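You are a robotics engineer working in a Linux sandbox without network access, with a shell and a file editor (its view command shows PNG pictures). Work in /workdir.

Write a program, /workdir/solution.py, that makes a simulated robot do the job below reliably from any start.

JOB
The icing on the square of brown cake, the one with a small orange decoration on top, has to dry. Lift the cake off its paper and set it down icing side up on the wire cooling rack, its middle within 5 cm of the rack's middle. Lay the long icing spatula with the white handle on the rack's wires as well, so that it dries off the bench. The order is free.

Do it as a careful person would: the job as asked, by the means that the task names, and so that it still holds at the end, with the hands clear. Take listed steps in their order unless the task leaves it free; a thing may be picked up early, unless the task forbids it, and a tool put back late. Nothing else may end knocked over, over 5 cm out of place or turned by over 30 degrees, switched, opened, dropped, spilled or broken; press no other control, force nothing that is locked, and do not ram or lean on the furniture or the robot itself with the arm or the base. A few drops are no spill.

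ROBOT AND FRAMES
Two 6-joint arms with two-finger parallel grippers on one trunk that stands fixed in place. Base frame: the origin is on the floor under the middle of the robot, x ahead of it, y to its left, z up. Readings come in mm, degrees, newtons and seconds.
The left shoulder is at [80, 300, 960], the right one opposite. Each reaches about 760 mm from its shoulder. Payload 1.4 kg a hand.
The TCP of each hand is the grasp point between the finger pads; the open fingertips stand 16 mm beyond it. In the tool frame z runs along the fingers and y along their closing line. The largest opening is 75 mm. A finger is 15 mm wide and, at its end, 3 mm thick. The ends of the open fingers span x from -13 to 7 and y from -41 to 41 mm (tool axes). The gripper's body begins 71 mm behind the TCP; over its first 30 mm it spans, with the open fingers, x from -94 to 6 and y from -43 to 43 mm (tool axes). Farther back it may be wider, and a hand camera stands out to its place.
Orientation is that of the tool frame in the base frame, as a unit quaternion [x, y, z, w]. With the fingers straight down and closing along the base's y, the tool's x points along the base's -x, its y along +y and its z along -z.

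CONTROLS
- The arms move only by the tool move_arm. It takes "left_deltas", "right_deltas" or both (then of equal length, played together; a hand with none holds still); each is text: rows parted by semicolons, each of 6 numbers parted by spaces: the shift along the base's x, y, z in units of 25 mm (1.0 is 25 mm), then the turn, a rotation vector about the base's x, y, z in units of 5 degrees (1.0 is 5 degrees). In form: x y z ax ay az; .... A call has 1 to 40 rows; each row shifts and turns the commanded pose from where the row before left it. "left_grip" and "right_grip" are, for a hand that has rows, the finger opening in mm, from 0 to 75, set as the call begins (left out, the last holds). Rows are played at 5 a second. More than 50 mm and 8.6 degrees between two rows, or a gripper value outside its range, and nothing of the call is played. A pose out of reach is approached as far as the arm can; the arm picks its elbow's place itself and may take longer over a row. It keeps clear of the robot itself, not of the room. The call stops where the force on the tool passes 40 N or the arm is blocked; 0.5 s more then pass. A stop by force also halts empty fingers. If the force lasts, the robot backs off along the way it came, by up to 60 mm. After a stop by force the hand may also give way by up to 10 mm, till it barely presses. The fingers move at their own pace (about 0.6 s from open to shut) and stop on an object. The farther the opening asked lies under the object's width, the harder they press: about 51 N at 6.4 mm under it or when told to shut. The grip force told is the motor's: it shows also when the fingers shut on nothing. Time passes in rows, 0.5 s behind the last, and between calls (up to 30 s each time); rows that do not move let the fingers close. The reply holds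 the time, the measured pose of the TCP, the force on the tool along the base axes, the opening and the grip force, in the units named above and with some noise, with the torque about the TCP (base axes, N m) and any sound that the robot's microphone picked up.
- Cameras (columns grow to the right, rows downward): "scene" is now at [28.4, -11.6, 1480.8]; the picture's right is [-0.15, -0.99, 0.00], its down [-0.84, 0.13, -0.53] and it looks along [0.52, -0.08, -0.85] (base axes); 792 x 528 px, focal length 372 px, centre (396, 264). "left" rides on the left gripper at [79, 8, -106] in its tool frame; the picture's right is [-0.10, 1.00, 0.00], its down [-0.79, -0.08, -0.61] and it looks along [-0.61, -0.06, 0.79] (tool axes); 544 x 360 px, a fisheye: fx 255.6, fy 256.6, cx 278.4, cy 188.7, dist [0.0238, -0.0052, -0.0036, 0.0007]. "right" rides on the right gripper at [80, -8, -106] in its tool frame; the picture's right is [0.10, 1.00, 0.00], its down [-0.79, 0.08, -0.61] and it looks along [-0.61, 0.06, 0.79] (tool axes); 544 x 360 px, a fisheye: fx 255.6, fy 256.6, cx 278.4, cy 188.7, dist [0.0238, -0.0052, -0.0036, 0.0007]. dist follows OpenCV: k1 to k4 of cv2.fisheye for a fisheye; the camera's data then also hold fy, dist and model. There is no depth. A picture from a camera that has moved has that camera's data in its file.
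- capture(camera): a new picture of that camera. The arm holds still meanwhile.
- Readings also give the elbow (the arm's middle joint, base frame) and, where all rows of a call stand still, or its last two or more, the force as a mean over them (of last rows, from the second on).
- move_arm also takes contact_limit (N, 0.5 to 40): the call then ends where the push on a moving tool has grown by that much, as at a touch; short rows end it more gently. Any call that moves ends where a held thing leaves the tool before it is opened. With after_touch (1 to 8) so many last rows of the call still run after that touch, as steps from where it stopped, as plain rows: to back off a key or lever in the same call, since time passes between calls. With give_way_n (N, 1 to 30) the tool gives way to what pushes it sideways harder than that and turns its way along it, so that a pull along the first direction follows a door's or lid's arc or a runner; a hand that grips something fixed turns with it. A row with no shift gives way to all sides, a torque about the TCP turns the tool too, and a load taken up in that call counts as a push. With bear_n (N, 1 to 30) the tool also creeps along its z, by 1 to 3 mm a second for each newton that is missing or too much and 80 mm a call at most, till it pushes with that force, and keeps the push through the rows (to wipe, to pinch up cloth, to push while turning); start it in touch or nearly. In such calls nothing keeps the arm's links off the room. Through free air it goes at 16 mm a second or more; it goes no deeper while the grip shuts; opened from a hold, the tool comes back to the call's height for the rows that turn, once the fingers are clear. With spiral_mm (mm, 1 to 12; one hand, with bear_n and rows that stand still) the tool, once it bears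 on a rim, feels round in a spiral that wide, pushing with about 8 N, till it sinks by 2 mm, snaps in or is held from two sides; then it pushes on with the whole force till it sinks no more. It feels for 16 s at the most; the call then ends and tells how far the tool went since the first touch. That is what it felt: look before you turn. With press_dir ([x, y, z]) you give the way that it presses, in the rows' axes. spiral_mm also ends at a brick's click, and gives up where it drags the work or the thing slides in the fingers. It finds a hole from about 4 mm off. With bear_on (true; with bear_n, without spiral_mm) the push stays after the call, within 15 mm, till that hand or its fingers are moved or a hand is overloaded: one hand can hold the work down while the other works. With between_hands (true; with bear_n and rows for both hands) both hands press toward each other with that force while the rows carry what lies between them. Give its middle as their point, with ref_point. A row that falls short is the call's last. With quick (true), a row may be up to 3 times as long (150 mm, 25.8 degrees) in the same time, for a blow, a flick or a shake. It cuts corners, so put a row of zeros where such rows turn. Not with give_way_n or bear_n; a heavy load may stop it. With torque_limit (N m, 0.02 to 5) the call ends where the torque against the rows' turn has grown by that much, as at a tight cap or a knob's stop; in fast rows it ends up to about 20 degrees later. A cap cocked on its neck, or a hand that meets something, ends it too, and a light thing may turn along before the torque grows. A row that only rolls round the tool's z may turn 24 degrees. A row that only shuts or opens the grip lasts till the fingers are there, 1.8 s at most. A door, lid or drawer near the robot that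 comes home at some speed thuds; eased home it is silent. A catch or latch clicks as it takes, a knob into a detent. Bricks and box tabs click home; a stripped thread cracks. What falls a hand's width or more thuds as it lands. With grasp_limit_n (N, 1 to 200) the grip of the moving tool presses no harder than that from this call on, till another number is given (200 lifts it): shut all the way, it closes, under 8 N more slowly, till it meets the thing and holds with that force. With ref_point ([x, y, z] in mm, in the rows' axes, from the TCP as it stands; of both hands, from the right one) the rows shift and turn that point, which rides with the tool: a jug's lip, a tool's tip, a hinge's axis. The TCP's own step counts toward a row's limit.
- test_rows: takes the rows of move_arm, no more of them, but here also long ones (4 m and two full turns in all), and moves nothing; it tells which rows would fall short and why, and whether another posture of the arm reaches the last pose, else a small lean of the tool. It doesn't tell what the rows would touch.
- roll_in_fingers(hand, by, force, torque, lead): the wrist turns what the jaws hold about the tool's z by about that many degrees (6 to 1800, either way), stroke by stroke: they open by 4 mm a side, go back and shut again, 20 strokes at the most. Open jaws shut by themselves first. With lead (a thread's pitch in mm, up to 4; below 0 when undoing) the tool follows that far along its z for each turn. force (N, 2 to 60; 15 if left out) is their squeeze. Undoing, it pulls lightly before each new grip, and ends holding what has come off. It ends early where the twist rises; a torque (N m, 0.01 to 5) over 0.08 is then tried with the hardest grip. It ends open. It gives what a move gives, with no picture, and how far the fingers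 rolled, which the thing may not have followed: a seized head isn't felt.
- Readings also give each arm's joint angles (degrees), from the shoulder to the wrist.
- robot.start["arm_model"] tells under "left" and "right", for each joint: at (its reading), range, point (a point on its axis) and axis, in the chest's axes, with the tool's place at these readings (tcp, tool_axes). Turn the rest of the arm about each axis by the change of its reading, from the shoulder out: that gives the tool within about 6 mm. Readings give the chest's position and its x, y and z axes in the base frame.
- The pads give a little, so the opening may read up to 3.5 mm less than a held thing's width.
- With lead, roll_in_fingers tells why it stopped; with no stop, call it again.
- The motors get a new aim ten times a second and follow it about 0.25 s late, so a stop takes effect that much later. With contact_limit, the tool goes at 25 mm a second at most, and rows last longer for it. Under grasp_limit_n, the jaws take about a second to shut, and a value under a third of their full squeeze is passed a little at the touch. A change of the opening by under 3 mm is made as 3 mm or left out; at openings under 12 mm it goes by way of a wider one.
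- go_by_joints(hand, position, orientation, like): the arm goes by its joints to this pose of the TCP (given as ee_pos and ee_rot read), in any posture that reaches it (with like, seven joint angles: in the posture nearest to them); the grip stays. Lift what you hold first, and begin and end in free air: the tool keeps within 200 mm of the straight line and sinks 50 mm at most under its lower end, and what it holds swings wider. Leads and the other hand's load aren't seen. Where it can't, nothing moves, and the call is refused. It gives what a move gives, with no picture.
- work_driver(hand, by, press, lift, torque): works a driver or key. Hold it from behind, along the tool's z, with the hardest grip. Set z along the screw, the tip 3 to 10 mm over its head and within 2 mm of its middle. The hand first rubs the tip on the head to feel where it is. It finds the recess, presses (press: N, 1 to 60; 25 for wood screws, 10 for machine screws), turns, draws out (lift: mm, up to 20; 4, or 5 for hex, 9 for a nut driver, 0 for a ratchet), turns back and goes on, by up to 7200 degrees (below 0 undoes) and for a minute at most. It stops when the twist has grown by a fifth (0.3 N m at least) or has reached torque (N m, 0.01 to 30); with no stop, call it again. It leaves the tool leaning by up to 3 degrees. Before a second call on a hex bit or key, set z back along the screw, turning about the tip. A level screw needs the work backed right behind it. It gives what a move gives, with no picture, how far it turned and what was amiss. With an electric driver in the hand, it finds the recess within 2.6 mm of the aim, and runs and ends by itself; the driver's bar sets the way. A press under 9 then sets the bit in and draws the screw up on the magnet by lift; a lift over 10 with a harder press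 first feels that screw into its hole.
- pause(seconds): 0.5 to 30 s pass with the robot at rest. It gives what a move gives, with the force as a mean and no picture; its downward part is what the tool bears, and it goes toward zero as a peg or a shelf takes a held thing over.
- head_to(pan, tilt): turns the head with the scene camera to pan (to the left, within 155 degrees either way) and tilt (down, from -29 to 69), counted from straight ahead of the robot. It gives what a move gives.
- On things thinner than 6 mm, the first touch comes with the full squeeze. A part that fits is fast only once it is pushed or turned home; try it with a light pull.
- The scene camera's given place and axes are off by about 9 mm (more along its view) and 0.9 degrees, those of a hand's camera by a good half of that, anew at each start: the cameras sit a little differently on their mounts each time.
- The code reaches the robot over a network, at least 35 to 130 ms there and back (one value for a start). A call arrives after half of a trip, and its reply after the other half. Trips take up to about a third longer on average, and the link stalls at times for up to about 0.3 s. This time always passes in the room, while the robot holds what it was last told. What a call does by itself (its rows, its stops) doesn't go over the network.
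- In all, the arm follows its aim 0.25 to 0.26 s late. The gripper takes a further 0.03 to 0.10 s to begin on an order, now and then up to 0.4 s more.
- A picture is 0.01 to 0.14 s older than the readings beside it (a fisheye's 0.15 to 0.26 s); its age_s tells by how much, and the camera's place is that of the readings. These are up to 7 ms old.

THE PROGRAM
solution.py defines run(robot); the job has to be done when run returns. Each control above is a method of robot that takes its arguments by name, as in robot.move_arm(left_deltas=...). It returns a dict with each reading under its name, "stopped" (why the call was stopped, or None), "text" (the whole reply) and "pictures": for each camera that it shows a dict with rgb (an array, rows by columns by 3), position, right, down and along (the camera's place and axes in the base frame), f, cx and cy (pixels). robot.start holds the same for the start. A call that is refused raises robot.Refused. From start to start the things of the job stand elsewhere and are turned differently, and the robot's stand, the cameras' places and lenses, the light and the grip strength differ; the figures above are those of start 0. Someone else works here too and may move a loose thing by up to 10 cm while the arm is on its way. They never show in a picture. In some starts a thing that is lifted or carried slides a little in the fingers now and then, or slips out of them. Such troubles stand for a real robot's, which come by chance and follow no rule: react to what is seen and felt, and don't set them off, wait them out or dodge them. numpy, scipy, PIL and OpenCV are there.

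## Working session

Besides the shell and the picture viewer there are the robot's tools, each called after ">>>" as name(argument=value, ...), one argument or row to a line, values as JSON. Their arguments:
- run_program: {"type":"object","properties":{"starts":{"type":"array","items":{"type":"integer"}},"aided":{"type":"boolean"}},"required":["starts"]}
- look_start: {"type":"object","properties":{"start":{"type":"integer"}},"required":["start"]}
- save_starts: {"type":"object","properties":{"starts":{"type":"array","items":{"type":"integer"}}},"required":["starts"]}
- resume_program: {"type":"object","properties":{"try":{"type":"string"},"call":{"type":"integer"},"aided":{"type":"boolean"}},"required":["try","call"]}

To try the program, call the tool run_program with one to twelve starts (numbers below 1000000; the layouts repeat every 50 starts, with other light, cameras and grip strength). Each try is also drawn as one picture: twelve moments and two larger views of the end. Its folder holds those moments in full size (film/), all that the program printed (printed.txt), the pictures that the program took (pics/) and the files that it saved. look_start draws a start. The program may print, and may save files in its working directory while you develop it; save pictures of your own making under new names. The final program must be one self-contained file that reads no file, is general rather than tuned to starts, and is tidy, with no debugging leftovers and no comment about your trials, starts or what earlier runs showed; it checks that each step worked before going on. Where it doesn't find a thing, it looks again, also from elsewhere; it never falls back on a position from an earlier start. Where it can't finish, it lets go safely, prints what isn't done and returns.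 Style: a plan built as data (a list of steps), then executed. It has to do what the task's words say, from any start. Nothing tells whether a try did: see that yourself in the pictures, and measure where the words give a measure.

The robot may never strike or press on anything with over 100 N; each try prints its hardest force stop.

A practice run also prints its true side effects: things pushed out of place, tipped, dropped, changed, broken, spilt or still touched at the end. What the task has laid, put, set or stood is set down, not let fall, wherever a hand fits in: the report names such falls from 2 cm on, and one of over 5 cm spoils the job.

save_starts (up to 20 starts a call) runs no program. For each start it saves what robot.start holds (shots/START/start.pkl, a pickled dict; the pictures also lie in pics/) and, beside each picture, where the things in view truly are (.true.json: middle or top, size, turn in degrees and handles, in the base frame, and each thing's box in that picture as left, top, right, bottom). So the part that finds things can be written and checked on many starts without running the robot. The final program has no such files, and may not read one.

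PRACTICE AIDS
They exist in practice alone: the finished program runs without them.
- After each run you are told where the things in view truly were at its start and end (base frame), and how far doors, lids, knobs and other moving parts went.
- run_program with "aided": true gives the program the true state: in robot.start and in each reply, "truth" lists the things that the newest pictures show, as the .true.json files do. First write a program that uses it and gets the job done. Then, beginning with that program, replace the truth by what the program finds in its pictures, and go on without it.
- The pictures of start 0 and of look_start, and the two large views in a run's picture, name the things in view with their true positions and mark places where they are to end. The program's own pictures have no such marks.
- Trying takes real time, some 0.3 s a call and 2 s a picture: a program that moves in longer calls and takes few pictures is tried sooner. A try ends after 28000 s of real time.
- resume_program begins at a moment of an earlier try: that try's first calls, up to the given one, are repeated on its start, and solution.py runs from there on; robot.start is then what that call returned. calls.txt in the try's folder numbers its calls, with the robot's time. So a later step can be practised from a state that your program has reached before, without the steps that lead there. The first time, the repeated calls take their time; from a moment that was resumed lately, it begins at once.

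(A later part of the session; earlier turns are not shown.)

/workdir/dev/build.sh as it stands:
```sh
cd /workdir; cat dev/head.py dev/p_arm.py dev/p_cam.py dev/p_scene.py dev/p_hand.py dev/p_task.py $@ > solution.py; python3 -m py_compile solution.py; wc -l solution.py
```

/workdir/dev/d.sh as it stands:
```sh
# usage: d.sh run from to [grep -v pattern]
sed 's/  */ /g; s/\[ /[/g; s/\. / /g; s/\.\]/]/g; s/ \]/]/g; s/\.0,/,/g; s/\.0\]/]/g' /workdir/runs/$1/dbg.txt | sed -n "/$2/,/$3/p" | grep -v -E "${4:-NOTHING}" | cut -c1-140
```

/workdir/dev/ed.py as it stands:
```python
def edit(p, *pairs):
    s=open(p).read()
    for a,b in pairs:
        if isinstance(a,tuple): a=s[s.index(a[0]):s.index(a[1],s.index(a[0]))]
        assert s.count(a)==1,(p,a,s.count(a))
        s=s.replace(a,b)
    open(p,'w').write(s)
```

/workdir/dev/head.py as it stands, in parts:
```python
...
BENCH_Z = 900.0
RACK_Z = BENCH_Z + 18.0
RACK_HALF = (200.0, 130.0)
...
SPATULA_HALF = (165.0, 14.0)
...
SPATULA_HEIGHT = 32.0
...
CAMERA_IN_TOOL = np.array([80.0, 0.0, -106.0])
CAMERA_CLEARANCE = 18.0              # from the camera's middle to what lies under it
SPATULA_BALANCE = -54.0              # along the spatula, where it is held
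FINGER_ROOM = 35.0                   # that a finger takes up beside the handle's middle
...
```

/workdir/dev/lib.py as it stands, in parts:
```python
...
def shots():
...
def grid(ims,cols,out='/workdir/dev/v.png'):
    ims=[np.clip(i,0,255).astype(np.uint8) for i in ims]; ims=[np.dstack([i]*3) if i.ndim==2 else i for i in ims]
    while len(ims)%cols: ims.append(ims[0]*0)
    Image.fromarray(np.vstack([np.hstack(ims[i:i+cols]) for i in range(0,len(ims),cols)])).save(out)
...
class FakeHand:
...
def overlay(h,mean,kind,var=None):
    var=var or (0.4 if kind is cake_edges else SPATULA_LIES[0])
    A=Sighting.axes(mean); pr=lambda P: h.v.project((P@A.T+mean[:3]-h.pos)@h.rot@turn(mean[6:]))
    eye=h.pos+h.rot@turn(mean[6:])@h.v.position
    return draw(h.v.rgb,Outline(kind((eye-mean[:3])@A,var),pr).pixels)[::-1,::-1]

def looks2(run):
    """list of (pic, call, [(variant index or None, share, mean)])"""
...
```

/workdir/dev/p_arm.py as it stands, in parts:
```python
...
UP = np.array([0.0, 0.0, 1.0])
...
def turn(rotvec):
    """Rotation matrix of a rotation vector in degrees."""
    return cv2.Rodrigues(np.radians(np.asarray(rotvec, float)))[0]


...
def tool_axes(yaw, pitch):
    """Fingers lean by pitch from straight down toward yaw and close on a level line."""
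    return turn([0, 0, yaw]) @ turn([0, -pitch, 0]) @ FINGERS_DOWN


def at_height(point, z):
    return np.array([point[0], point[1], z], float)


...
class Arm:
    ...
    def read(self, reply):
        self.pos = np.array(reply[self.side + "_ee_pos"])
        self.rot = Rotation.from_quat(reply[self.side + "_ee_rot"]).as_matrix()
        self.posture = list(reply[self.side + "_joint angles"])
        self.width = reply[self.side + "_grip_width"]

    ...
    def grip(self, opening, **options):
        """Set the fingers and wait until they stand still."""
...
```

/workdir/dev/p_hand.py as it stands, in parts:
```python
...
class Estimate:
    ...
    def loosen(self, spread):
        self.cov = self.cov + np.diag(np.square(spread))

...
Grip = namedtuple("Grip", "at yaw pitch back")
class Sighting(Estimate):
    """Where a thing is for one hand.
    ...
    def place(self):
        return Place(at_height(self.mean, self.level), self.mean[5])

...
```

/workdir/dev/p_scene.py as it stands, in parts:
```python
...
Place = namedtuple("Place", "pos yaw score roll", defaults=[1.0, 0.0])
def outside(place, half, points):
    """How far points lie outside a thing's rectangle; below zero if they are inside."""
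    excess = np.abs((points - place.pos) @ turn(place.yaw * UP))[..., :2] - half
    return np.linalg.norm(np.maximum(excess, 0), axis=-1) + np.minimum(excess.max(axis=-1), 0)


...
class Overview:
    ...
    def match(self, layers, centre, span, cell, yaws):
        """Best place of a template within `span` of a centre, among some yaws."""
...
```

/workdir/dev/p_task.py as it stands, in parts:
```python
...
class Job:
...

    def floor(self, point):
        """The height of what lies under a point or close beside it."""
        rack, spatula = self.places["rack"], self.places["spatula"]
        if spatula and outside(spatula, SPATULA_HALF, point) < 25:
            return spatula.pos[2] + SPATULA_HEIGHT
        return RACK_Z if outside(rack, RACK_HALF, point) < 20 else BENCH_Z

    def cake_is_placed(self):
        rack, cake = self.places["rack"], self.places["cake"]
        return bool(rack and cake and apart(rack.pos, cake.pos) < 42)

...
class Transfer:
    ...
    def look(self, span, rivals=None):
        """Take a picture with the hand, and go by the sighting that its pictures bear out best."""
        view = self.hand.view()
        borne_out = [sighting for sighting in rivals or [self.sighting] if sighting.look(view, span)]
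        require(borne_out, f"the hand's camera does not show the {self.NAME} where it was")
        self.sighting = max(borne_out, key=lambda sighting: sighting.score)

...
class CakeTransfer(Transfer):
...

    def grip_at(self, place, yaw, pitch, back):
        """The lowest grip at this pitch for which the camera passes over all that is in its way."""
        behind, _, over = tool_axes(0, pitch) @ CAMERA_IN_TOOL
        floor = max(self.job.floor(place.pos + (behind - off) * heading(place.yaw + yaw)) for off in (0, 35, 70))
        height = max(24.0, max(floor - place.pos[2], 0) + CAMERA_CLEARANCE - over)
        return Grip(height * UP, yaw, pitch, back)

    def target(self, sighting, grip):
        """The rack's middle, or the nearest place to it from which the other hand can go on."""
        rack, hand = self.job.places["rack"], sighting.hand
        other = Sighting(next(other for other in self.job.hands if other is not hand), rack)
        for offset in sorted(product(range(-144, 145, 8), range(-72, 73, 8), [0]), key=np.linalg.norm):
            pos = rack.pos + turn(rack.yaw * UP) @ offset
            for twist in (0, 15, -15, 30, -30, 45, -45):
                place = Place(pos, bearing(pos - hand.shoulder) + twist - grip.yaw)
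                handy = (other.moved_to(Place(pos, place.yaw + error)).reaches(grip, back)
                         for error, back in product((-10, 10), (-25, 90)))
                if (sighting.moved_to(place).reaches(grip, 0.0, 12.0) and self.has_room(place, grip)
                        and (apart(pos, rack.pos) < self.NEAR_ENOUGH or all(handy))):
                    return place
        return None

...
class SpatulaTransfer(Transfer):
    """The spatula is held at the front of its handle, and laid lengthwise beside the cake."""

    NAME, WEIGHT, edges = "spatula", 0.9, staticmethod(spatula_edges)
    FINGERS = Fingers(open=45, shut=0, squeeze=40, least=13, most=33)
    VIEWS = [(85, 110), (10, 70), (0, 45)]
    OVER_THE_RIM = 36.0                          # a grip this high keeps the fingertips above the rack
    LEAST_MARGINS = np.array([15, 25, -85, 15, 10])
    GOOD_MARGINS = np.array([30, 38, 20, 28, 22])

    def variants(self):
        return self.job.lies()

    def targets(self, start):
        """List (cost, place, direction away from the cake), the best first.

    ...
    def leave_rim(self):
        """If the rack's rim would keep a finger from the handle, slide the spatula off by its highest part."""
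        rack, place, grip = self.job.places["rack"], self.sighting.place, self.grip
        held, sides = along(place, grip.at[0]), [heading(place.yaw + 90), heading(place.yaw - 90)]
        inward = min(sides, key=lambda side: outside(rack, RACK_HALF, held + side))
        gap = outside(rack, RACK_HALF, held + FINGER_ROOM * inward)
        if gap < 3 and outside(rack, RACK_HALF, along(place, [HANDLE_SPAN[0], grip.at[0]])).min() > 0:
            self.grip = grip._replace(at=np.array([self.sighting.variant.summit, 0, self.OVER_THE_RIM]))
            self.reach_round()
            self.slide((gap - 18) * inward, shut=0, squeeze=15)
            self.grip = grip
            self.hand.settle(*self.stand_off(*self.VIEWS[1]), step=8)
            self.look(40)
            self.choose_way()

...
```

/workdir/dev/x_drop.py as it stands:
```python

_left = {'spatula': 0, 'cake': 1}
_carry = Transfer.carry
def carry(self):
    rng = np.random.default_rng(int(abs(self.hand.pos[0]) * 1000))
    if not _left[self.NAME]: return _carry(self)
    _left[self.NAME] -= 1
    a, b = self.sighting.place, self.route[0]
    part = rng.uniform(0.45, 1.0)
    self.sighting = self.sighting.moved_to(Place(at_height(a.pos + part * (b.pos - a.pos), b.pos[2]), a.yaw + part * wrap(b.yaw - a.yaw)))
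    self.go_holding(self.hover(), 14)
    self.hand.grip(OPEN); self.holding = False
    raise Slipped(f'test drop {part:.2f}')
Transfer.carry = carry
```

>>> run_program(
  starts=[150,151,152,153,154,155,156,157],
  aided=true,
)

```text
start 150: the program ran to its end; ended at 1054 s after 648 calls; force stops 0; side effects: none; picture: runs/038_start150/film.png
truly, at the start (base frame, mm): pumpkin cake middle [773.0, 303.0, 925.0]; cooling rack top [545.0, -27.0, 918.0], turned 136.0 degrees; icing spatula middle [658.0, -335.0, 915.0], turned -10.0 degrees; cooling rack middle [545.0, -27.0, 909.0], turned 136.0 degrees; flour sack middle [455.0, 490.0, 553.0], turned -90.0 degrees; cinnamon roll middle [502.0, 689.0, 929.0]
truly, at the end (base frame, mm): pumpkin cake middle [642.0, 117.0, 924.0]; cooling rack top [556.0, -35.0, 918.0], turned 134.0 degrees; icing spatula middle [510.0, -107.0, 933.0], turned -38.0 degrees; cinnamon roll middle [502.0, 689.0, 929.0]
carry: test drop 0.59
draw_near: the hand's camera does not show the cake where it was
draw_near: the fingers do not line up with the cake
draw_near: the fingers do not line up with the cake
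draw_near: the fingers do not line up with the cake
draw_near: the fingers do not line up with the cake
draw_near: the fingers do not line up with the cake
draw_near: the fingers do not line up with the cake
draw_near: the fingers do not line up with the cake
draw_near: the fingers do not line up with the cake
NOT done: the cake stands icing side up on the middle of the rack
done: the spatula lies on the rack's wires
NOT set down: the cake slipped and lies where it fell

start 151: the program ran to its end; ended at 305 s after 165 calls; force stops 0; side effects: none; picture: runs/038_start151/film.png
truly, at the start (base frame, mm): pumpkin cake middle [773.0, 303.0, 925.0]; cooling rack top [605.0, -112.0, 918.0], turned -168.0 degrees; icing spatula middle [657.0, -327.0, 915.0], turned -2.0 degrees; cooling rack middle [605.0, -112.0, 909.0], turned -168.0 degrees; flour sack middle [455.0, 490.0, 553.0], turned -90.0 degrees; cinnamon roll middle [502.0, 689.0, 929.0]
truly, at the end (base frame, mm): pumpkin cake middle [613.0, -122.0, 942.0]; cooling rack top [605.0, -112.0, 918.0], turned -168.0 degrees; icing spatula middle [629.0, -211.0, 933.0], turned 12.0 degrees; cinnamon roll middle [502.0, 689.0, 929.0]
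carry: test drop 0.56
lift: stopped in row 11 (right hand): the held thing left the tool; the commanded pose is now the measured one
lift: stopped in row 9 (right hand): the held thing left the tool; the commanded pose is now the measured one
done: the cake stands icing side up on the middle of the rack
done: the spatula lies on the rack's wires

start 152: the program ran to its end; ended at 216 s after 116 calls; force stops 0; side effects: none; picture: runs/038_start152/film.png
truly, at the start (base frame, mm): pumpkin cake middle [773.0, 353.0, 925.0]; cooling rack top [608.0, 91.0, 918.0], turned -171.0 degrees; icing spatula middle [511.0, -319.0, 915.0], turned -39.0 degrees; cooling rack middle [608.0, 91.0, 909.0], turned -171.0 degrees; flour sack middle [455.0, 540.0, 553.0], turned -90.0 degrees
truly, at the end (base frame, mm): pumpkin cake middle [616.0, 95.0, 942.0]; cooling rack top [608.0, 91.0, 918.0], turned -171.0 degrees; icing spatula middle [640.0, 10.0, 933.0], turned 3.0 degrees; cinnamon roll middle [502.0, 739.0, 929.0]
carry: test drop 0.56
done: the cake stands icing side up on the middle of the rack
done: the spatula lies on the rack's wires

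start 153: the program ran to its end; ended at 288 s after 167 calls; force stops 0; side effects: none; picture: runs/038_start153/film.png
truly, at the start (base frame, mm): pumpkin cake middle [773.0, 303.0, 925.0]; cooling rack top [566.0, 18.0, 918.0], turned 178.0 degrees; icing spatula middle [588.0, -313.0, 915.0], turned -31.0 degrees; cooling rack middle [566.0, 18.0, 909.0], turned 178.0 degrees; flour sack middle [455.0, 490.0, 553.0], turned -90.0 degrees; cinnamon roll middle [502.0, 689.0, 929.0]
truly, at the end (base frame, mm): pumpkin cake middle [572.0, 18.0, 942.0]; cooling rack top [566.0, 18.0, 918.0], turned 178.0 degrees; icing spatula middle [569.0, -68.0, 933.0], turned -8.0 degrees; cinnamon roll middle [502.0, 689.0, 929.0]
draw_near: the left hand does not get to its place
carry: test drop 0.74
lift: stopped in row 9 (right hand): the held thing left the tool; the commanded pose is now the measured one
done: the cake stands icing side up on the middle of the rack
done: the spatula lies on the rack's wires

start 154: the program ran to its end; ended at 195 s after 120 calls; force stops 0; side effects: none; picture: runs/038_start154/film.png
truly, at the start (base frame, mm): pumpkin cake middle [773.0, 303.0, 925.0]; cooling rack top [576.0, 32.0, 918.0], turned -171.0 degrees; icing spatula middle [602.0, -289.0, 915.0], turned -42.0 degrees; cooling rack middle [576.0, 32.0, 909.0], turned -171.0 degrees; flour sack middle [455.0, 490.0, 553.0], turned -90.0 degrees; cinnamon roll middle [502.0, 689.0, 929.0]
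truly, at the end (base frame, mm): pumpkin cake middle [580.0, 29.0, 942.0]; cooling rack top [576.0, 32.0, 918.0], turned -171.0 degrees; icing spatula middle [598.0, -54.0, 933.0], turned 2.0 degrees; cinnamon roll middle [502.0, 689.0, 929.0]
carry: test drop 0.88
done: the cake stands icing side up on the middle of the rack
done: the spatula lies on the rack's wires

start 155: the program ran to its end; ended at 173 s after 96 calls; force stops 0; side effects: none; picture: runs/038_start155/film.png
truly, at the start (base frame, mm): pumpkin cake middle [723.0, 353.0, 925.0]; cooling rack top [614.0, 43.0, 918.0], turned 0.0 degrees; icing spatula middle [576.0, -240.0, 915.0], turned 22.0 degrees; cooling rack middle [614.0, 43.0, 909.0], turned 0.0 degrees
truly, at the end (base frame, mm): pumpkin cake middle [617.0, 45.0, 942.0]; cooling rack top [614.0, 43.0, 918.0], turned 0.0 degrees; icing spatula middle [615.0, -46.0, 933.0], turned -1.0 degrees; cinnamon roll middle [452.0, 739.0, 929.0]
carry: test drop 0.91
done: the cake stands icing side up on the middle of the rack
done: the spatula lies on the rack's wires

start 156: the program ran to its end; ended at 196 s after 105 calls; force stops 0; side effects: none; picture: runs/038_start156/film.png
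truly, at the start (base frame, mm): pumpkin cake middle [773.0, 353.0, 925.0]; cooling rack top [666.0, -46.0, 918.0], turned 118.0 degrees; icing spatula middle [570.0, -346.0, 915.0], turned -1.0 degrees; flour sack middle [455.0, 540.0, 553.0], turned -90.0 degrees; cooling rack middle [666.0, -46.0, 909.0], turned 118.0 degrees
truly, at the end (base frame, mm): pumpkin cake middle [668.0, -45.0, 942.0]; cooling rack top [666.0, -46.0, 918.0], turned 118.0 degrees; icing spatula middle [748.0, -148.0, 933.0], turned -7.0 degrees; cinnamon roll middle [502.0, 739.0, 929.0]
carry: test drop 0.72
done: the cake stands icing side up on the middle of the rack
done: the spatula lies on the rack's wires

start 157: the program ran to its end; ended at 199 s after 101 calls; force stops 0; side effects: none; picture: runs/038_start157/film.png
truly, at the start (base frame, mm): pumpkin cake middle [723.0, 353.0, 925.0]; cooling rack top [621.0, 52.0, 918.0], turned 19.0 degrees; icing spatula middle [675.0, -257.0, 915.0], turned -38.0 degrees; cooling rack middle [621.0, 52.0, 909.0], turned 19.0 degrees
truly, at the end (base frame, mm): pumpkin cake middle [627.0, 49.0, 942.0]; cooling rack top [621.0, 52.0, 918.0], turned 20.0 degrees; icing spatula middle [661.0, -30.0, 933.0], turned 14.0 degrees; cinnamon roll middle [452.0, 739.0, 929.0]
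carry: test drop 0.77
done: the cake stands icing side up on the middle of the rack
done: the spatula lies on the rack's wires
```

```bash
cd /workdir; sh dev/d.sh 038_start153 '^CHOOSE_HAND' '^FAILED' 'rack|spat' | head -24 | cut -c1-130; echo; sh dev/d.sh 038_start150 '^CHOOSE_WAY' '^FAILED' 'spat' | awk '/^CHOOSE_WAY/{n++} n==3' | head -14 | cut -c1-130
```

```text
 way left Grip(at=array([0., 0., 25]), yaw=0, pitch=56, back=10) ['[551.5 24 918] -29 s1.00']
MEASURE call 8 
 mv 10 l [485.9 253.4 980] err [-0.2 -0.2 -1.6] [0.1 0.7 0.1] el 119.3 w 74.9 0.19
 look 11 0.99 [766 302.5 904.1 -0 0 11.3 -1.1 2 0.2] rel [-284.5 6.8 74.2] [773, 303, 925]
 cake [750 309.5 900] 12 s0.91
 mv 13 l [604.2 270.1 989.2] err [-0.2 -0.1 0.6] [0 0.2 0.1] el 92.0 w 74.9 0.21
 look 14 1.00 [768 305.5 906.8 -0 -0.1 11.2 -1.6 1.8 -0] rel [-167.7 -3 83.2] [773, 303, 925]
 mv 15 l [669.9 286.1 966.7] err [-1 -0.4 1.5] [-0.1 -0.3 0] el 74.3 w 74.9 0.23
 look 16 0.94 [768.5 305.9 907.5 -0 -0.1 11 -1.8 2.2 -0] rel [-101.4 -0.9 61] [773, 303, 925]
 learn [750 309.5 900] [768.5 305.9 900] [1.3 -2.1 0.4 -0.5 -0.3 -0.2]
 cake [710 520 900] 11 s0.53
 way left Grip(at=array([0., 0., 25]), yaw=0, pitch=56, back=10) ['[560.5 18.5 918] -29 s1.00']
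DRAW_NEAR call 17 
 mv 18 l [708.5 294.3 933.4] err [-0.4 0.1 1.3] [-0.1 -0.2 0] el 63.0 w 74.9 0.22
 look 19 0.93 [768.6 305.5 908.1 -0 -0.2 11.1 -1.7 2.2 0.1] rel [-61.4 0.8 26.8] [773, 303, 925]
 mv 20 l [723.4 296.6 933] err [0.4 -0 2] [-0.1 -0.3 0] el 54.5 w 74.9 0.22
 look 21 0.93 [768.8 305.5 908.5 -0 -0.2 11.4 -1.6 2.2 0.1] rel [-45.8 0.2 26.6] [773, 303, 925]
 mv 22 l [751.1 302 933.5] err [0.5 1.2 4.4] [0.1 -0.3 0.1] el 30.4 w 74.9 0.19
 mv 23 l [750.8 301.5 931.7] err [-0 -1.8 -4.9] [0.1 0.5 -0.2] el 31.7 w 74.9 0.13
 mv 24 l [751 302.4 934.4] err [2.6 -0.2 17.4] [-0.3 -1.6 0] el 28.4 w 74.9 0.11
 mv 25 l [749.9 302.3 931.4] err [0.3 -0.2 -4.7] [0 0.2 -0.1] el 33.6 w 74.9 0.11
 mv 26 l [750.3 302.2 934.1] err [2.2 0 16.7] [0.1 -1.6 -0] el 30.3 w 74.9 0.11
FAILED
 way left Grip(at=array([0., 0., 25]), yaw=0, pitch=56, back=10) ['[560.5 18.5 918] -29 s1.00']

CHOOSE_WAY call 95 {'cake': [646, 114, 924], 'tula': [658, -335, 915], 'rack': [545, -27, 909]}
 way left Grip(at=array([0., 0., 24]), yaw=180, pitch=45, back=6) ['[538 -24 918] -214 s1.00']
DRAW_NEAR call 95 
 mv 96 l [589.3 146.4 923] err [4.1 -0.6 10.8] [-0.3 -1.5 0.1] el 81.2 w 75.0 0.20
 mv 97 l [587.6 146.6 920] err [9.4 -5.3 13.2] [-1.5 -3 -0.2] el 82.5 w 75.0 0.20
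 mv 98 l [584.6 148.7 917] err [12.2 -4.2 16] [-1.5 -3.4 -0] el 83.4 w 75.0 0.18
 mv 99 l [581.6 149.4 914] err [10.5 -4.4 19] [-1.6 -3.8 -0.1] el 85.6 w 75.0 0.18
 mv 100 l [580.5 150 911] err [12.9 -5.6 21.8] [-1.7 -4.3 -0.3] el 86.1 w 75.0 0.18
 look 101 0.97 [643.5 118.1 897.1 -0 0.2 149 -1.6 1.6 0.4] rel [56.4 3.3 35.9] [646, 114, 924]
 mv 102 l [591.1 149.6 921.9] err [5.3 -3.1 11.5] [-0.8 -2 -0.3] el 82.5 w 75.0 0.20
 mv 103 l [589 150.8 918.9] err [10.2 -3.7 14] [-1.1 -3 -0] el 83.2 w 75.0 0.22
 mv 104 l [586 151.8 915.9] err [12.7 -4.6 17.1] [-1.4 -3.7 -0.2] el 84.7 w 75.0 0.22
 mv 105 l [583 152.7 912.9] err [14.2 -4.5 20.1] [-1.6 -4.3 -0] el 86.2 w 75.0 0.22
 mv 106 l [580.6 153.3 909.9] err [16.4 -5.3 22.8] [-1.7 -5 -0.1] el 87.3 w 75.0 0.22
```

```bash
cd /workdir; cat > dev/t39.py <<'E'
import glob,re,sys,numpy as np,collections
# corrective moves: (error before, error after)
P=[]
for r in sorted(glob.glob(f'runs/{sys.argv[1]}_*')):
    prev=None; o=[]
    for l in open(r+'/dbg.txt'):
        if l[0]!=' ': sec=l.split()[0]; prev=None
        m=re.match(r'\s+mv (\d+) (\w) \[(.*?)\] err \[(.*?)\].* el (\S+)',l)
        if not m: continue
        a=np.array(m[3].split(),float); e=np.array(m[4].split(),float)
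        if prev is not None and sec not in('SET_DOWN','GIVE_UP'):
            want=a[2]-prev[2]
            if np.linalg.norm(a[:2]-prev[:2])<7 and 3<abs(want)<25:
                P.append((want,e[2],float(m[5]),sec))
                if e[2]*np.sign(want)>7: o.append(f'{sec[:6]} {want:.0f}>{e[2]:.0f} el{float(m[5]):.0f}')
        prev=a+e
    if o: print(r[5:],*o,sep=' | ')
A=np.array([p[:3] for p in P]); 
for s in(1,-1):
  for lo,hi in((0,45),(45,70),(70,180)):
    k=(np.sign(A[:,0])==s)&(A[:,2]>lo)&(A[:,2]<=hi)
    if k.any(): print(s,lo,k.sum(),np.percentile(A[k,1]*s,[5,25,50,75,95]).round(1))
E
python3 dev/t39.py '03[2-8]'
```

```text
032_start76 | LIFT -10>-10 el35 | LIFT 13>7 el32 | LIFT -10>-11 el34 | LIFT 14>9 el30
032_start78 | DRAW_N -7>-8 el41 | DRAW_N -8>-7 el41
034_start109 | LIFT -13>-7 el34
034_start78 | LIFT -11>-13 el34
036_start122 | MEASUR -3>-7 el32 | MEASUR 10>10 el29
036_start128 | MEASUR 7>11 el30
038_start153 | DRAW_N 8>17 el28 | DRAW_N 7>17 el30 | DRAW_N -6>-8 el38 | DRAW_N -10>-7 el37
1 0 55 [-7.8 -2.2  0.2  3.2  9.9]
1 45 29 [-6.2 -2.6 -0.8  0.3  2.2]
1 70 19 [-6.4 -2.  -0.4  1.2  1.9]
-1 0 42 [-5.9 -2.8  2.8  5.9 10.1]
-1 45 70 [-11.6  -7.6  -1.4   2.1   4.9]
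-1 70 168 [-16.9 -11.4  -0.3   1.3   3. ]
```

```bash
cd /workdir; python3 - <<'E'
exec(open('dev/ed.py').read())
edit('dev/p_task.py',
(('    def floor(self, point):','    def cake_is_placed'),'''    def floor(self, points, margin):
        """The height of what lies under some points, or within a margin beside them."""
        rack, spatula = self.places["rack"], self.places["spatula"]
        if spatula and outside(spatula, SPATULA_HALF, points).min() < margin + 5:
            return spatula.pos[2] + SPATULA_HEIGHT
        return RACK_Z if outside(rack, RACK_HALF, points).min() < margin else BENCH_Z

'''),
(('    def grip_at(self','    def target(self'),'''    def grip_at(self, place, yaw, pitch, back):
        """The lowest grip at this pitch for which the camera and the fingertips pass over all that is in their way."""
        def step(xs, ys, margin):
            points = place.pos + list(product(xs, ys, [0])) @ turn((place.yaw + yaw) * UP).T
            return max(self.job.floor(points, margin) - place.pos[2], 0)

        behind, _, over = tool_axes(0, pitch) @ CAMERA_IN_TOOL
        for_camera = step((behind, behind - 35, behind - 70), [0], 20) + CAMERA_CLEARANCE - over
        for_fingers = step((-55, -25, 5), (-42, 42), 5) + FINGERTIP_DROP
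        return Grip(max(24.0, for_camera, for_fingers) * UP, yaw, pitch, back)

'''),
('''    OVER_THE_RIM = 36.0                          # a grip this high keeps the fingertips above the rack
''',''),
('''            self.grip = grip._replace(at=np.array([self.sighting.variant.summit, 0, self.OVER_THE_RIM]))
''','''            height = RACK_Z - BENCH_Z + FINGERTIP_DROP
            self.grip = grip._replace(at=np.array([self.sighting.variant.summit, 0, height]))
'''))
edit('dev/head.py',('SPATULA_BALANCE =','FINGERTIP_DROP = 17.5                # how far the fingertips reach under the grip\'s point\nSPATULA_BALANCE ='))
E
cat > dev/t40.py <<'E'
exec(open('dev/lib.py').read())
o=[]
for s,d,T in shots():
    if s>34 or any(k not in T for k in('cooling rack','pumpkin cake')): continue
    P=lambda k,z,y=None: Place(at_height(T[k]['centre'],z),T[k].get('yaw',y))
    r,c=P('cooling rack',918),P('pumpkin cake',900,10.5)
    o.append((round(outside(r,RACK_HALF,c.pos+list(product((-55,-25,5),(-42,42),[0]))@turn(c.yaw*UP).T).min()),s))
print(sorted(o)[:8])
E
python3 dev/t40.py; sed -i 's/rng.uniform(0.45, 1.0)/rng.uniform(0.3, 0.6)/' dev/x_drop.py; sh dev/build.sh dev/x_dbg.py dev/x_drop.py
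```

```text
[(31, 32), (51, 14), (55, 27), (60, 2), (63, 4), (67, 20), (72, 31), (74, 22)]
1253 solution.py
```

>>> run_program(
  starts=[150,158,159,160,161,162,163,164],
  aided=true,
)

```text
start 150: the program ran to its end; ended at 289 s after 148 calls; force stops 0; side effects: none; picture: runs/039_start150/film.png
truly, at the start (base frame, mm): pumpkin cake middle [773.0, 303.0, 925.0]; cooling rack top [545.0, -27.0, 918.0], turned 136.0 degrees; icing spatula middle [658.0, -335.0, 915.0], turned -10.0 degrees; cooling rack middle [545.0, -27.0, 909.0], turned 136.0 degrees; flour sack middle [455.0, 490.0, 553.0], turned -90.0 degrees; cinnamon roll middle [502.0, 689.0, 929.0]
truly, at the end (base frame, mm): pumpkin cake middle [544.0, -33.0, 942.0]; cooling rack top [545.0, -27.0, 918.0], turned 136.0 degrees; icing spatula middle [488.0, -103.0, 933.0], turned -41.0 degrees; cinnamon roll middle [502.0, 689.0, 929.0]
carry: test drop 0.59
draw_near: the hand's camera does not show the cake where it was
done: the cake stands icing side up on the middle of the rack
done: the spatula lies on the rack's wires

start 158: the program ran to its end; ended at 249 s after 185 calls; force stops 0; side effects: none; picture: runs/039_start158/film.png
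truly, at the start (base frame, mm): pumpkin cake middle [773.0, 403.0, 925.0]; cooling rack top [621.0, 49.0, 918.0], turned 110.0 degrees; icing spatula middle [552.0, -288.0, 915.0], turned -20.0 degrees; cooling rack middle [621.0, 49.0, 909.0], turned 110.0 degrees
truly, at the end (base frame, mm): pumpkin cake middle [707.0, 268.0, 935.0]; cooling rack top [621.0, 49.0, 918.0], turned 110.0 degrees; icing spatula middle [679.0, -57.0, 933.0], turned -21.0 degrees; cinnamon roll middle [502.0, 789.0, 929.0]
carry: test drop 0.40
choose_hand: no hand can bring the cake onto the rack
choose_hand: no hand can bring the cake onto the rack
choose_hand: no hand can bring the cake onto the rack
choose_hand: no hand can bring the cake onto the rack
choose_hand: no hand can bring the cake onto the rack
choose_hand: no hand can bring the cake onto the rack
choose_hand: no hand can bring the cake onto the rack
choose_hand: no hand can bring the cake onto the rack
choose_hand: no hand can bring the cake onto the rack
NOT done: the cake stands icing side up on the middle of the rack
done: the spatula lies on the rack's wires
NOT set down: the cake slipped and lies where it fell

start 159: the program ran to its end; ended at 222 s after 121 calls; force stops 0; side effects: none; picture: runs/039_start159/film.png
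truly, at the start (base frame, mm): pumpkin cake middle [773.0, 303.0, 925.0]; cooling rack top [580.0, 30.0, 918.0], turned 0.0 degrees; icing spatula middle [675.0, -153.0, 915.0], turned 6.0 degrees; cooling rack middle [580.0, 30.0, 909.0], turned 0.0 degrees; flour sack middle [455.0, 490.0, 553.0], turned -90.0 degrees; cinnamon roll middle [502.0, 689.0, 929.0]
truly, at the end (base frame, mm): pumpkin cake middle [585.0, 30.0, 942.0]; icing spatula middle [594.0, -53.0, 933.0], turned 1.0 degrees; cinnamon roll middle [502.0, 689.0, 929.0]
carry: test drop 0.31
done: the cake stands icing side up on the middle of the rack
done: the spatula lies on the rack's wires

start 160: the program ran to its end; ended at 470 s after 312 calls; force stops 0; side effects: none; picture: runs/039_start160/film.png
truly, at the start (base frame, mm): pumpkin cake middle [773.0, 303.0, 925.0]; cooling rack top [650.0, -12.0, 918.0], turned 15.0 degrees; icing spatula middle [523.0, -325.0, 915.0], turned 2.0 degrees; flour sack middle [455.0, 490.0, 553.0], turned -90.0 degrees; cooling rack middle [650.0, -12.0, 909.0], turned 15.0 degrees; icing crumb middle [686.0, 501.0, 901.0], turned -10.0 degrees; cinnamon roll middle [502.0, 689.0, 929.0]
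truly, at the end (base frame, mm): pumpkin cake middle [729.0, 172.0, 933.0]; cooling rack top [650.0, -12.0, 918.0], turned 15.0 degrees; icing spatula middle [674.0, -103.0, 933.0], turned 10.0 degrees; cinnamon roll middle [502.0, 689.0, 929.0]
carry: test drop 0.51
draw_near: the hand's camera does not show the cake where it was
draw_near: the hand's camera does not show the cake where it was
draw_near: the hand's camera does not show the cake where it was
draw_near: the hand's camera does not show the cake where it was
draw_near: the hand's camera does not show the cake where it was
draw_near: the hand's camera does not show the cake where it was
draw_near: the hand's camera does not show the cake where it was
draw_near: the hand's camera does not show the cake where it was
draw_near: the hand's camera does not show the cake where it was
NOT done: the cake stands icing side up on the middle of the rack
done: the spatula lies on the rack's wires
NOT set down: the cake slipped and lies where it fell

start 161: the program ran to its end; ended at 210 s after 120 calls; force stops 0; side effects: none; picture: runs/039_start161/film.png
truly, at the start (base frame, mm): pumpkin cake middle [773.0, 353.0, 925.0]; cooling rack top [580.0, -25.0, 918.0], turned -168.0 degrees; icing spatula middle [679.0, -306.0, 915.0], turned -31.0 degrees; cooling rack middle [580.0, -25.0, 909.0], turned -168.0 degrees; flour sack middle [455.0, 540.0, 553.0], turned -90.0 degrees
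truly, at the end (base frame, mm): pumpkin cake middle [579.0, -36.0, 942.0]; cooling rack top [580.0, -25.0, 918.0], turned -168.0 degrees; icing spatula middle [616.0, -126.0, 933.0], turned 13.0 degrees; cinnamon roll middle [502.0, 739.0, 929.0]
carry: test drop 0.44
done: the cake stands icing side up on the middle of the rack
done: the spatula lies on the rack's wires

start 162: the program ran to its end; ended at 285 s after 214 calls; force stops 0; side effects: none; picture: runs/039_start162/film.png
truly, at the start (base frame, mm): pumpkin cake middle [773.0, 303.0, 925.0]; cooling rack top [601.0, -95.0, 918.0], turned 119.0 degrees; icing spatula middle [703.0, -386.0, 915.0], turned 3.0 degrees; cooling rack middle [601.0, -95.0, 909.0], turned 119.0 degrees; flour sack middle [455.0, 490.0, 553.0], turned -90.0 degrees; cinnamon roll middle [502.0, 689.0, 929.0]
truly, at the end (base frame, mm): pumpkin cake middle [676.0, 72.0, 937.0]; cooling rack top [601.0, -95.0, 918.0], turned 119.0 degrees; icing spatula middle [536.0, -143.0, 933.0], turned -55.0 degrees; cinnamon roll middle [502.0, 689.0, 929.0]
carry: test drop 0.60
draw_near: the hand's camera does not show the cake where it was
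choose_hand: the cake is not to be seen
choose_hand: the cake is not to be seen
choose_hand: the cake is not to be seen
choose_hand: the cake is not to be seen
choose_hand: the cake is not to be seen
choose_hand: the cake is not to be seen
choose_hand: the cake is not to be seen
choose_hand: the cake is not to be seen
NOT done: the cake stands icing side up on the middle of the rack
done: the spatula lies on the rack's wires
NOT set down: the cake slipped and lies where it fell

start 163: the program ran to its end; ended at 548 s after 312 calls; force stops 0; side effects: none; picture: runs/039_start163/film.png
truly, at the start (base frame, mm): pumpkin cake middle [773.0, 253.0, 925.0]; cooling rack top [528.0, -100.0, 918.0], turned -178.0 degrees; icing spatula middle [608.0, -339.0, 915.0], turned 5.0 degrees; cooling rack middle [528.0, -100.0, 909.0], turned -178.0 degrees; flour sack middle [455.0, 440.0, 553.0], turned -90.0 degrees; cinnamon roll middle [502.0, 639.0, 929.0]
truly, at the end (base frame, mm): pumpkin cake middle [640.0, 92.0, 924.0]; cooling rack top [528.0, -100.0, 918.0], turned -178.0 degrees; icing spatula middle [554.0, -187.0, 933.0], turned 2.0 degrees; cinnamon roll middle [502.0, 639.0, 929.0]; cinnamon roll middle [505.0, 783.0, 929.0]
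carry: test drop 0.45
draw_near: the hand's camera does not show the cake where it was
draw_near: the hand's camera does not show the cake where it was
draw_near: the hand's camera does not show the cake where it was
draw_near: the hand's camera does not show the cake where it was
draw_near: the hand's camera does not show the cake where it was
draw_near: the hand's camera does not show the cake where it was
draw_near: the hand's camera does not show the cake where it was
draw_near: the hand's camera does not show the cake where it was
draw_near: the hand's camera does not show the cake where it was
NOT done: the cake stands icing side up on the middle of the rack
done: the spatula lies on the rack's wires
NOT set down: the cake slipped and lies where it fell

start 164: the program ran to its end; ended at 251 s after 144 calls; force stops 0; side effects: none; picture: runs/039_start164/film.png
truly, at the start (base frame, mm): pumpkin cake middle [773.0, 353.0, 925.0]; cooling rack top [687.0, 109.0, 918.0], turned 11.0 degrees; icing spatula middle [679.0, -295.0, 915.0], turned 17.0 degrees; cooling rack middle [687.0, 109.0, 909.0], turned 11.0 degrees; flour sack middle [455.0, 540.0, 553.0], turned -90.0 degrees
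truly, at the end (base frame, mm): pumpkin cake middle [687.0, 108.0, 942.0]; cooling rack top [687.0, 109.0, 918.0], turned 12.0 degrees; icing spatula middle [709.0, 21.0, 933.0], turned 11.0 degrees; cinnamon roll middle [502.0, 739.0, 929.0]
carry: test drop 0.49
lift: stopped in row 9 (right hand): the held thing left the tool; the commanded pose is now the measured one
done: the cake stands icing side up on the middle of the rack
done: the spatula lies on the rack's wires
```

```bash
cd /workdir; for s in 163 160 162 150; do echo == $s; sh dev/d.sh 039_start$s '^GIVE_UP' '^FAILED' 'spat|rack| mv |grip|learn' | awk '/^FAILED/{exit} {print}' | grep -v '^[A-Z]'| cut -c1-110; done; tail -5 runs/039_start158/dbg.txt | head -1
```

```text
== 163
 cake [643.5 86.5 900] 167 s1.02
 way left Grip(at=array([0., 0., 24]), yaw=180, pitch=45, back=6) ['[528.5 -105.5 918] -221 s1.00']
 look 52 0.89 [644.6 95.3 893.2 -0 0 166.7 0.7 -2.1 -0.3] rel [270.1 11.4 83.3] [640, 92, 924]
 cake [643.5 86.5 900] 167 s1.01
 look 55 0.79 [643.2 95.1 892 -0 0 167 0.9 -1.7 -0.3] rel [163.3 -1.6 84.6] [640, 92, 924]
 look 57 0.89 [642.8 94.9 892.9 -0 0.1 166.9 0.9 -1.5 -0.2] rel [101.2 -1.5 57.3] [640, 92, 924]
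 cake [714 601.5 900] 83 s0.57
 way left Grip(at=array([0., 0., 24]), yaw=180, pitch=45, back=6) ['[528.5 -98.5 918] -220 s1.00']
 look 60 0.92 [643.5 94.9 893.3 -0 0.2 167.2 1 -0.8 -0.2] rel [62.3 1.2 24.2] [640, 92, 924]
 look 62 0.94 [643.9 95 893.3 -0 0.2 167.1 0.9 -0.4 -0] rel [60.6 -0.3 23.7] [640, 92, 924]
 look 64 0.90 [643.5 94.9 893.2 -0 0.2 167 0.8 -0 0] rel [47.4 0.1 23.9] [640, 92, 924]
 look 66 0.54 [643.5 94.9 893.2 -0 0.2 167 0.8 -0 0] rel [6 0.3 26.1] [640, 92, 924]
== 160
 cake [704.5 172 900] 9 s0.91
 way left Grip(at=array([0 , 0 , 35.5]), yaw=0, pitch=56, back=10) ['[648.5 -9.5 918] -28 s1.00']
 look 57 0.76 [683.3 156 904.9 0 -0 8.9 -0.1 2.7 -1] rel [-248.9 12.8 82.9] [701, 163, 934]
 cake [707.5 173.5 900] 7 s0.82
 look 60 0.75 [687.8 158.3 908.7 0 -0.1 8.1 -0.4 2.2 -1.8] rel [-169.5 -4.7 92.7] [701, 163, 934]
 look 62 0.63 [685.1 163.5 912.8 0 -0.1 8.5 -1.7 1.8 -1.8] rel [-99.4 -6.6 65.2] [701, 163, 934]
 cake [595.5 434.5 900] 79 s0.53
 way left Grip(at=array([0 , 0 , 35.5]), yaw=0, pitch=56, back=10) ['[639.5 -12 918] -28 s1.00']
 look 65 0.56 [684.7 164.1 912.2 0 -0.1 8.8 -1.9 1.8 -1.5] rel [-61.9 0.6 36] [701, 163, 934]
 look 67 0.52 [684.6 163.7 912.6 -0 -0.1 9.1 -1.8 1.8 -1.2] rel [-46 2.5 35.6] [701, 163, 934]
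 look 69 0.48 [684.6 163.7 912.6 -0 -0.1 9.1 -1.8 1.8 -1.2] rel [-10.4 1.2 35.8] [716, 168, 933]
== 162
 cake [694 66.5 900] 92 s0.68
 cake [698 72 900] 91 s0.63
 cake [704.5 60 900] -4 s0.69
 cake [707 65.5 900] -2 s0.64
 cake [691.5 64 900] -4 s0.74
 way left Grip(at=array([0 , 0 , 35.5]), yaw=0, pitch=45, back=6) ['[559.1 -72.8 918] -22 s1.00']
 look 57 0.80 [678.8 66.7 912.5 -0.1 0 -3.2 -1.5 4.2 2.1] rel [-257.2 2.3 77.3] [682, 68, 936]
 cake [695.5 68 900] 88 s0.59
 look 61 0.57 [674 64.3 909.7 -0.1 -0 -3.7 -1.6 5 3.1] rel [-160.3 1.1 98.2] [682, 68, 936]
 look 63 0.63 [674.2 63.2 915.9 -0.1 -0.1 -3.2 -1.2 4.3 3.1] rel [-99.6 1.6 66.3] [682, 68, 936]
 cake [619 -405 900] 93 s0.56
 way left Grip(at=array([0 , 0 , 35.5]), yaw=0, pitch=45, back=6) ['[569.7 -93.8 918] -38 s1.00']
 look 66 0.65 [675 62.2 919.8 -0.1 -0.2 -3.2 -1.1 4.1 3.3] rel [-63 -0.9 34.1] [682, 68, 936]
 look 68 0.54 [674.8 62.3 919.7 -0.1 -0.2 -3.1 -1.1 4 3.4] rel [-61.5 0.4 38.6] [682, 68, 936]
 look 70 0.64 [674.7 62.3 919.8 -0.1 -0.2 -3.1 -1 3.9 3.3] rel [-45.1 -0.2 37.4] [682, 68, 936]
 look 72 0.61 [675.3 61.9 920 -0.1 -0.2 -3.2 -1.3 3.6 3.8] rel [-18.6 0.3 37.5] [683, 68, 936]
 look 78 0.59 [660.2 63.2 923.5 -0 0 -1.6 -1.5 4 4.1] rel [-25.5 0.9 34.3] [673, 74, 938]
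 look 80 0.50 [660.2 63.2 923.5 -0 0 -1.6 -1.5 4 4.1] rel [-5.8 1.4 37.4] [677, 72, 937]
== 150
 cake [642 122.5 900] 168 s0.86
 way left Grip(at=array([0 , 0 , 35.5]), yaw=180, pitch=45, back=6) ['[543.5 -25.5 918] -214 s1.00']
 look 60 0.73 [628 117.4 901.4 0.1 -0 169.2 -2 -1.1 2.1] rel [258.4 -12.9 85.5] [632, 115, 932]
 cake [642 122.5 900] 168 s0.85
 look 63 0.58 [631 121.7 898.5 0.1 -0 168.6 -3.2 -0.8 2] rel [167.1 5.4 96.5] [632, 115, 932]
 look 65 0.56 [630.2 121.3 901.1 0.1 0 168.4 -3.4 -1 2.6] rel [99.6 -0.2 67.3] [632, 115, 932]
 cake [643.5 446.5 900] 1 s0.51
 way left Grip(at=array([0 , 0 , 35.5]), yaw=180, pitch=45, back=6) ['[536.5 -25.5 918] -214 s1.00']
 look 68 0.65 [630.4 121 904.2 0.1 0.1 168.5 -3.5 -1.2 2.8] rel [62 -0.2 33] [632, 115, 932]
 look 70 0.65 [630.9 121.6 906.9 0.2 0.1 168.5 -3.8 -1.1 3.1] rel [46.2 1.6 33.7] [632, 115, 932]
 look 72 0.44 [630.9 121.6 906.9 0.2 0.1 168.5 -3.8 -1.1 3.1] rel [8 -1.3 34.8] [652, 106, 924]
   spat [676.8 -46.6 918. ] -17 s0.83
```

>>> save_starts(
  starts=[150,158,160,162,163],
)

```text
shots/150: start.pkl, pics/000_scene.true.json, pics/000_right.true.json, pics/000_left.true.json
shots/158: start.pkl, pics/000_scene.true.json, pics/000_right.true.json, pics/000_left.true.json
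shots/160: start.pkl, pics/000_scene.true.json, pics/000_right.true.json, pics/000_left.true.json
shots/162: start.pkl, pics/000_scene.true.json, pics/000_right.true.json, pics/000_left.true.json
shots/163: start.pkl, pics/000_scene.true.json, pics/000_right.true.json, pics/000_left.true.json
```

```bash
cd /workdir; cat > dev/t41.py <<'E'
exec(open('dev/lib.py').read())
np.set_printoptions(precision=0)
sh=[]
for r in glob.glob('runs/03[2-9]_*'):
    last=None
    for l in open(r+'/dbg.txt'):
        if l.startswith('DRAW_NEAR'): last=0
        m=re.match(r'\s+look (\d+) ([\d.]+)',l)
        if m and last is not None: last=float(m[2])
        if l.startswith('TAKE') and last: sh.append(last); last=None
print(len(sh),sorted(sh)[:12],np.median(sh))
ims=[]
for r,p,y,a,b in(('163',(643.5,86.5),167,52,66),('160',(704.5,172),9,57,67),('162',(691.5,64),-4,57,72),('150',(642,122.5),168,60,70)):
    s=None; o=r
    for f,c,_ in looks2('runs/039_start'+r):
        if not a<=c<=b: continue
        h=FakeHand(f)
        if s is None: s=Sighting(h,Place(at_height(p,900),y),cake_edges,0.4); s.loosen([0,0,0,10,10,0,0,0,0])
        s.hand=h; s.look(h.v,60 if c==a else 20); o+=f' | {s.share:.2f} {s.mean[3:5]}'
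    print(o,s.mean); ims.append(cv2.resize(overlay(h,s.mean,cake_edges),None,fx=.6,fy=.6,interpolation=cv2.INTER_AREA))
grid(ims,2)
E
python3 dev/t41.py
```

```text
93 [0.58, 0.64, 0.64, 0.64, 0.65, 0.65, 0.66, 0.67, 0.67, 0.67, 0.69, 0.69] 0.78
163 | 0.89 [-1.  1.] | 0.78 [-1.  1.] | 0.90 [-1.  1.] | 0.97 [-0.  2.] | 0.93 [-0.  2.] | 0.90 [-0.  2.] | 0.56 [-0.  2.] [644.  95. 893.  -0.   2. 167.   1.  -1.   0.]
160 | 0.77 [ 2. -1.] | 0.76 [ 2. -2.] | 0.62 [ 2. -3.] | 0.52 [ 2. -2.] | 0.47 [ 2. -2.] [690. 165. 912.   2.  -2.   9.  -2.   1.  -1.]
162 | 0.93 [-12.   5.] | 0.86 [-12.   3.] | 0.91 [-12.   3.] | 0.79 [-12.   3.] | 0.80 [-12.   3.] | 0.75 [-12.   3.] | 0.55 [-12.   3.] [672.  59. 930. -12.   3.  -2.   0.   0.   2.]
150 | 0.86 [11.  1.] | 0.67 [12.  2.] | 0.72 [12.  3.] | 0.69 [11.  4.] | 0.65 [11.  4.] [629. 115. 907.  11.   4. 165.  -3.  -2.   0.]
```

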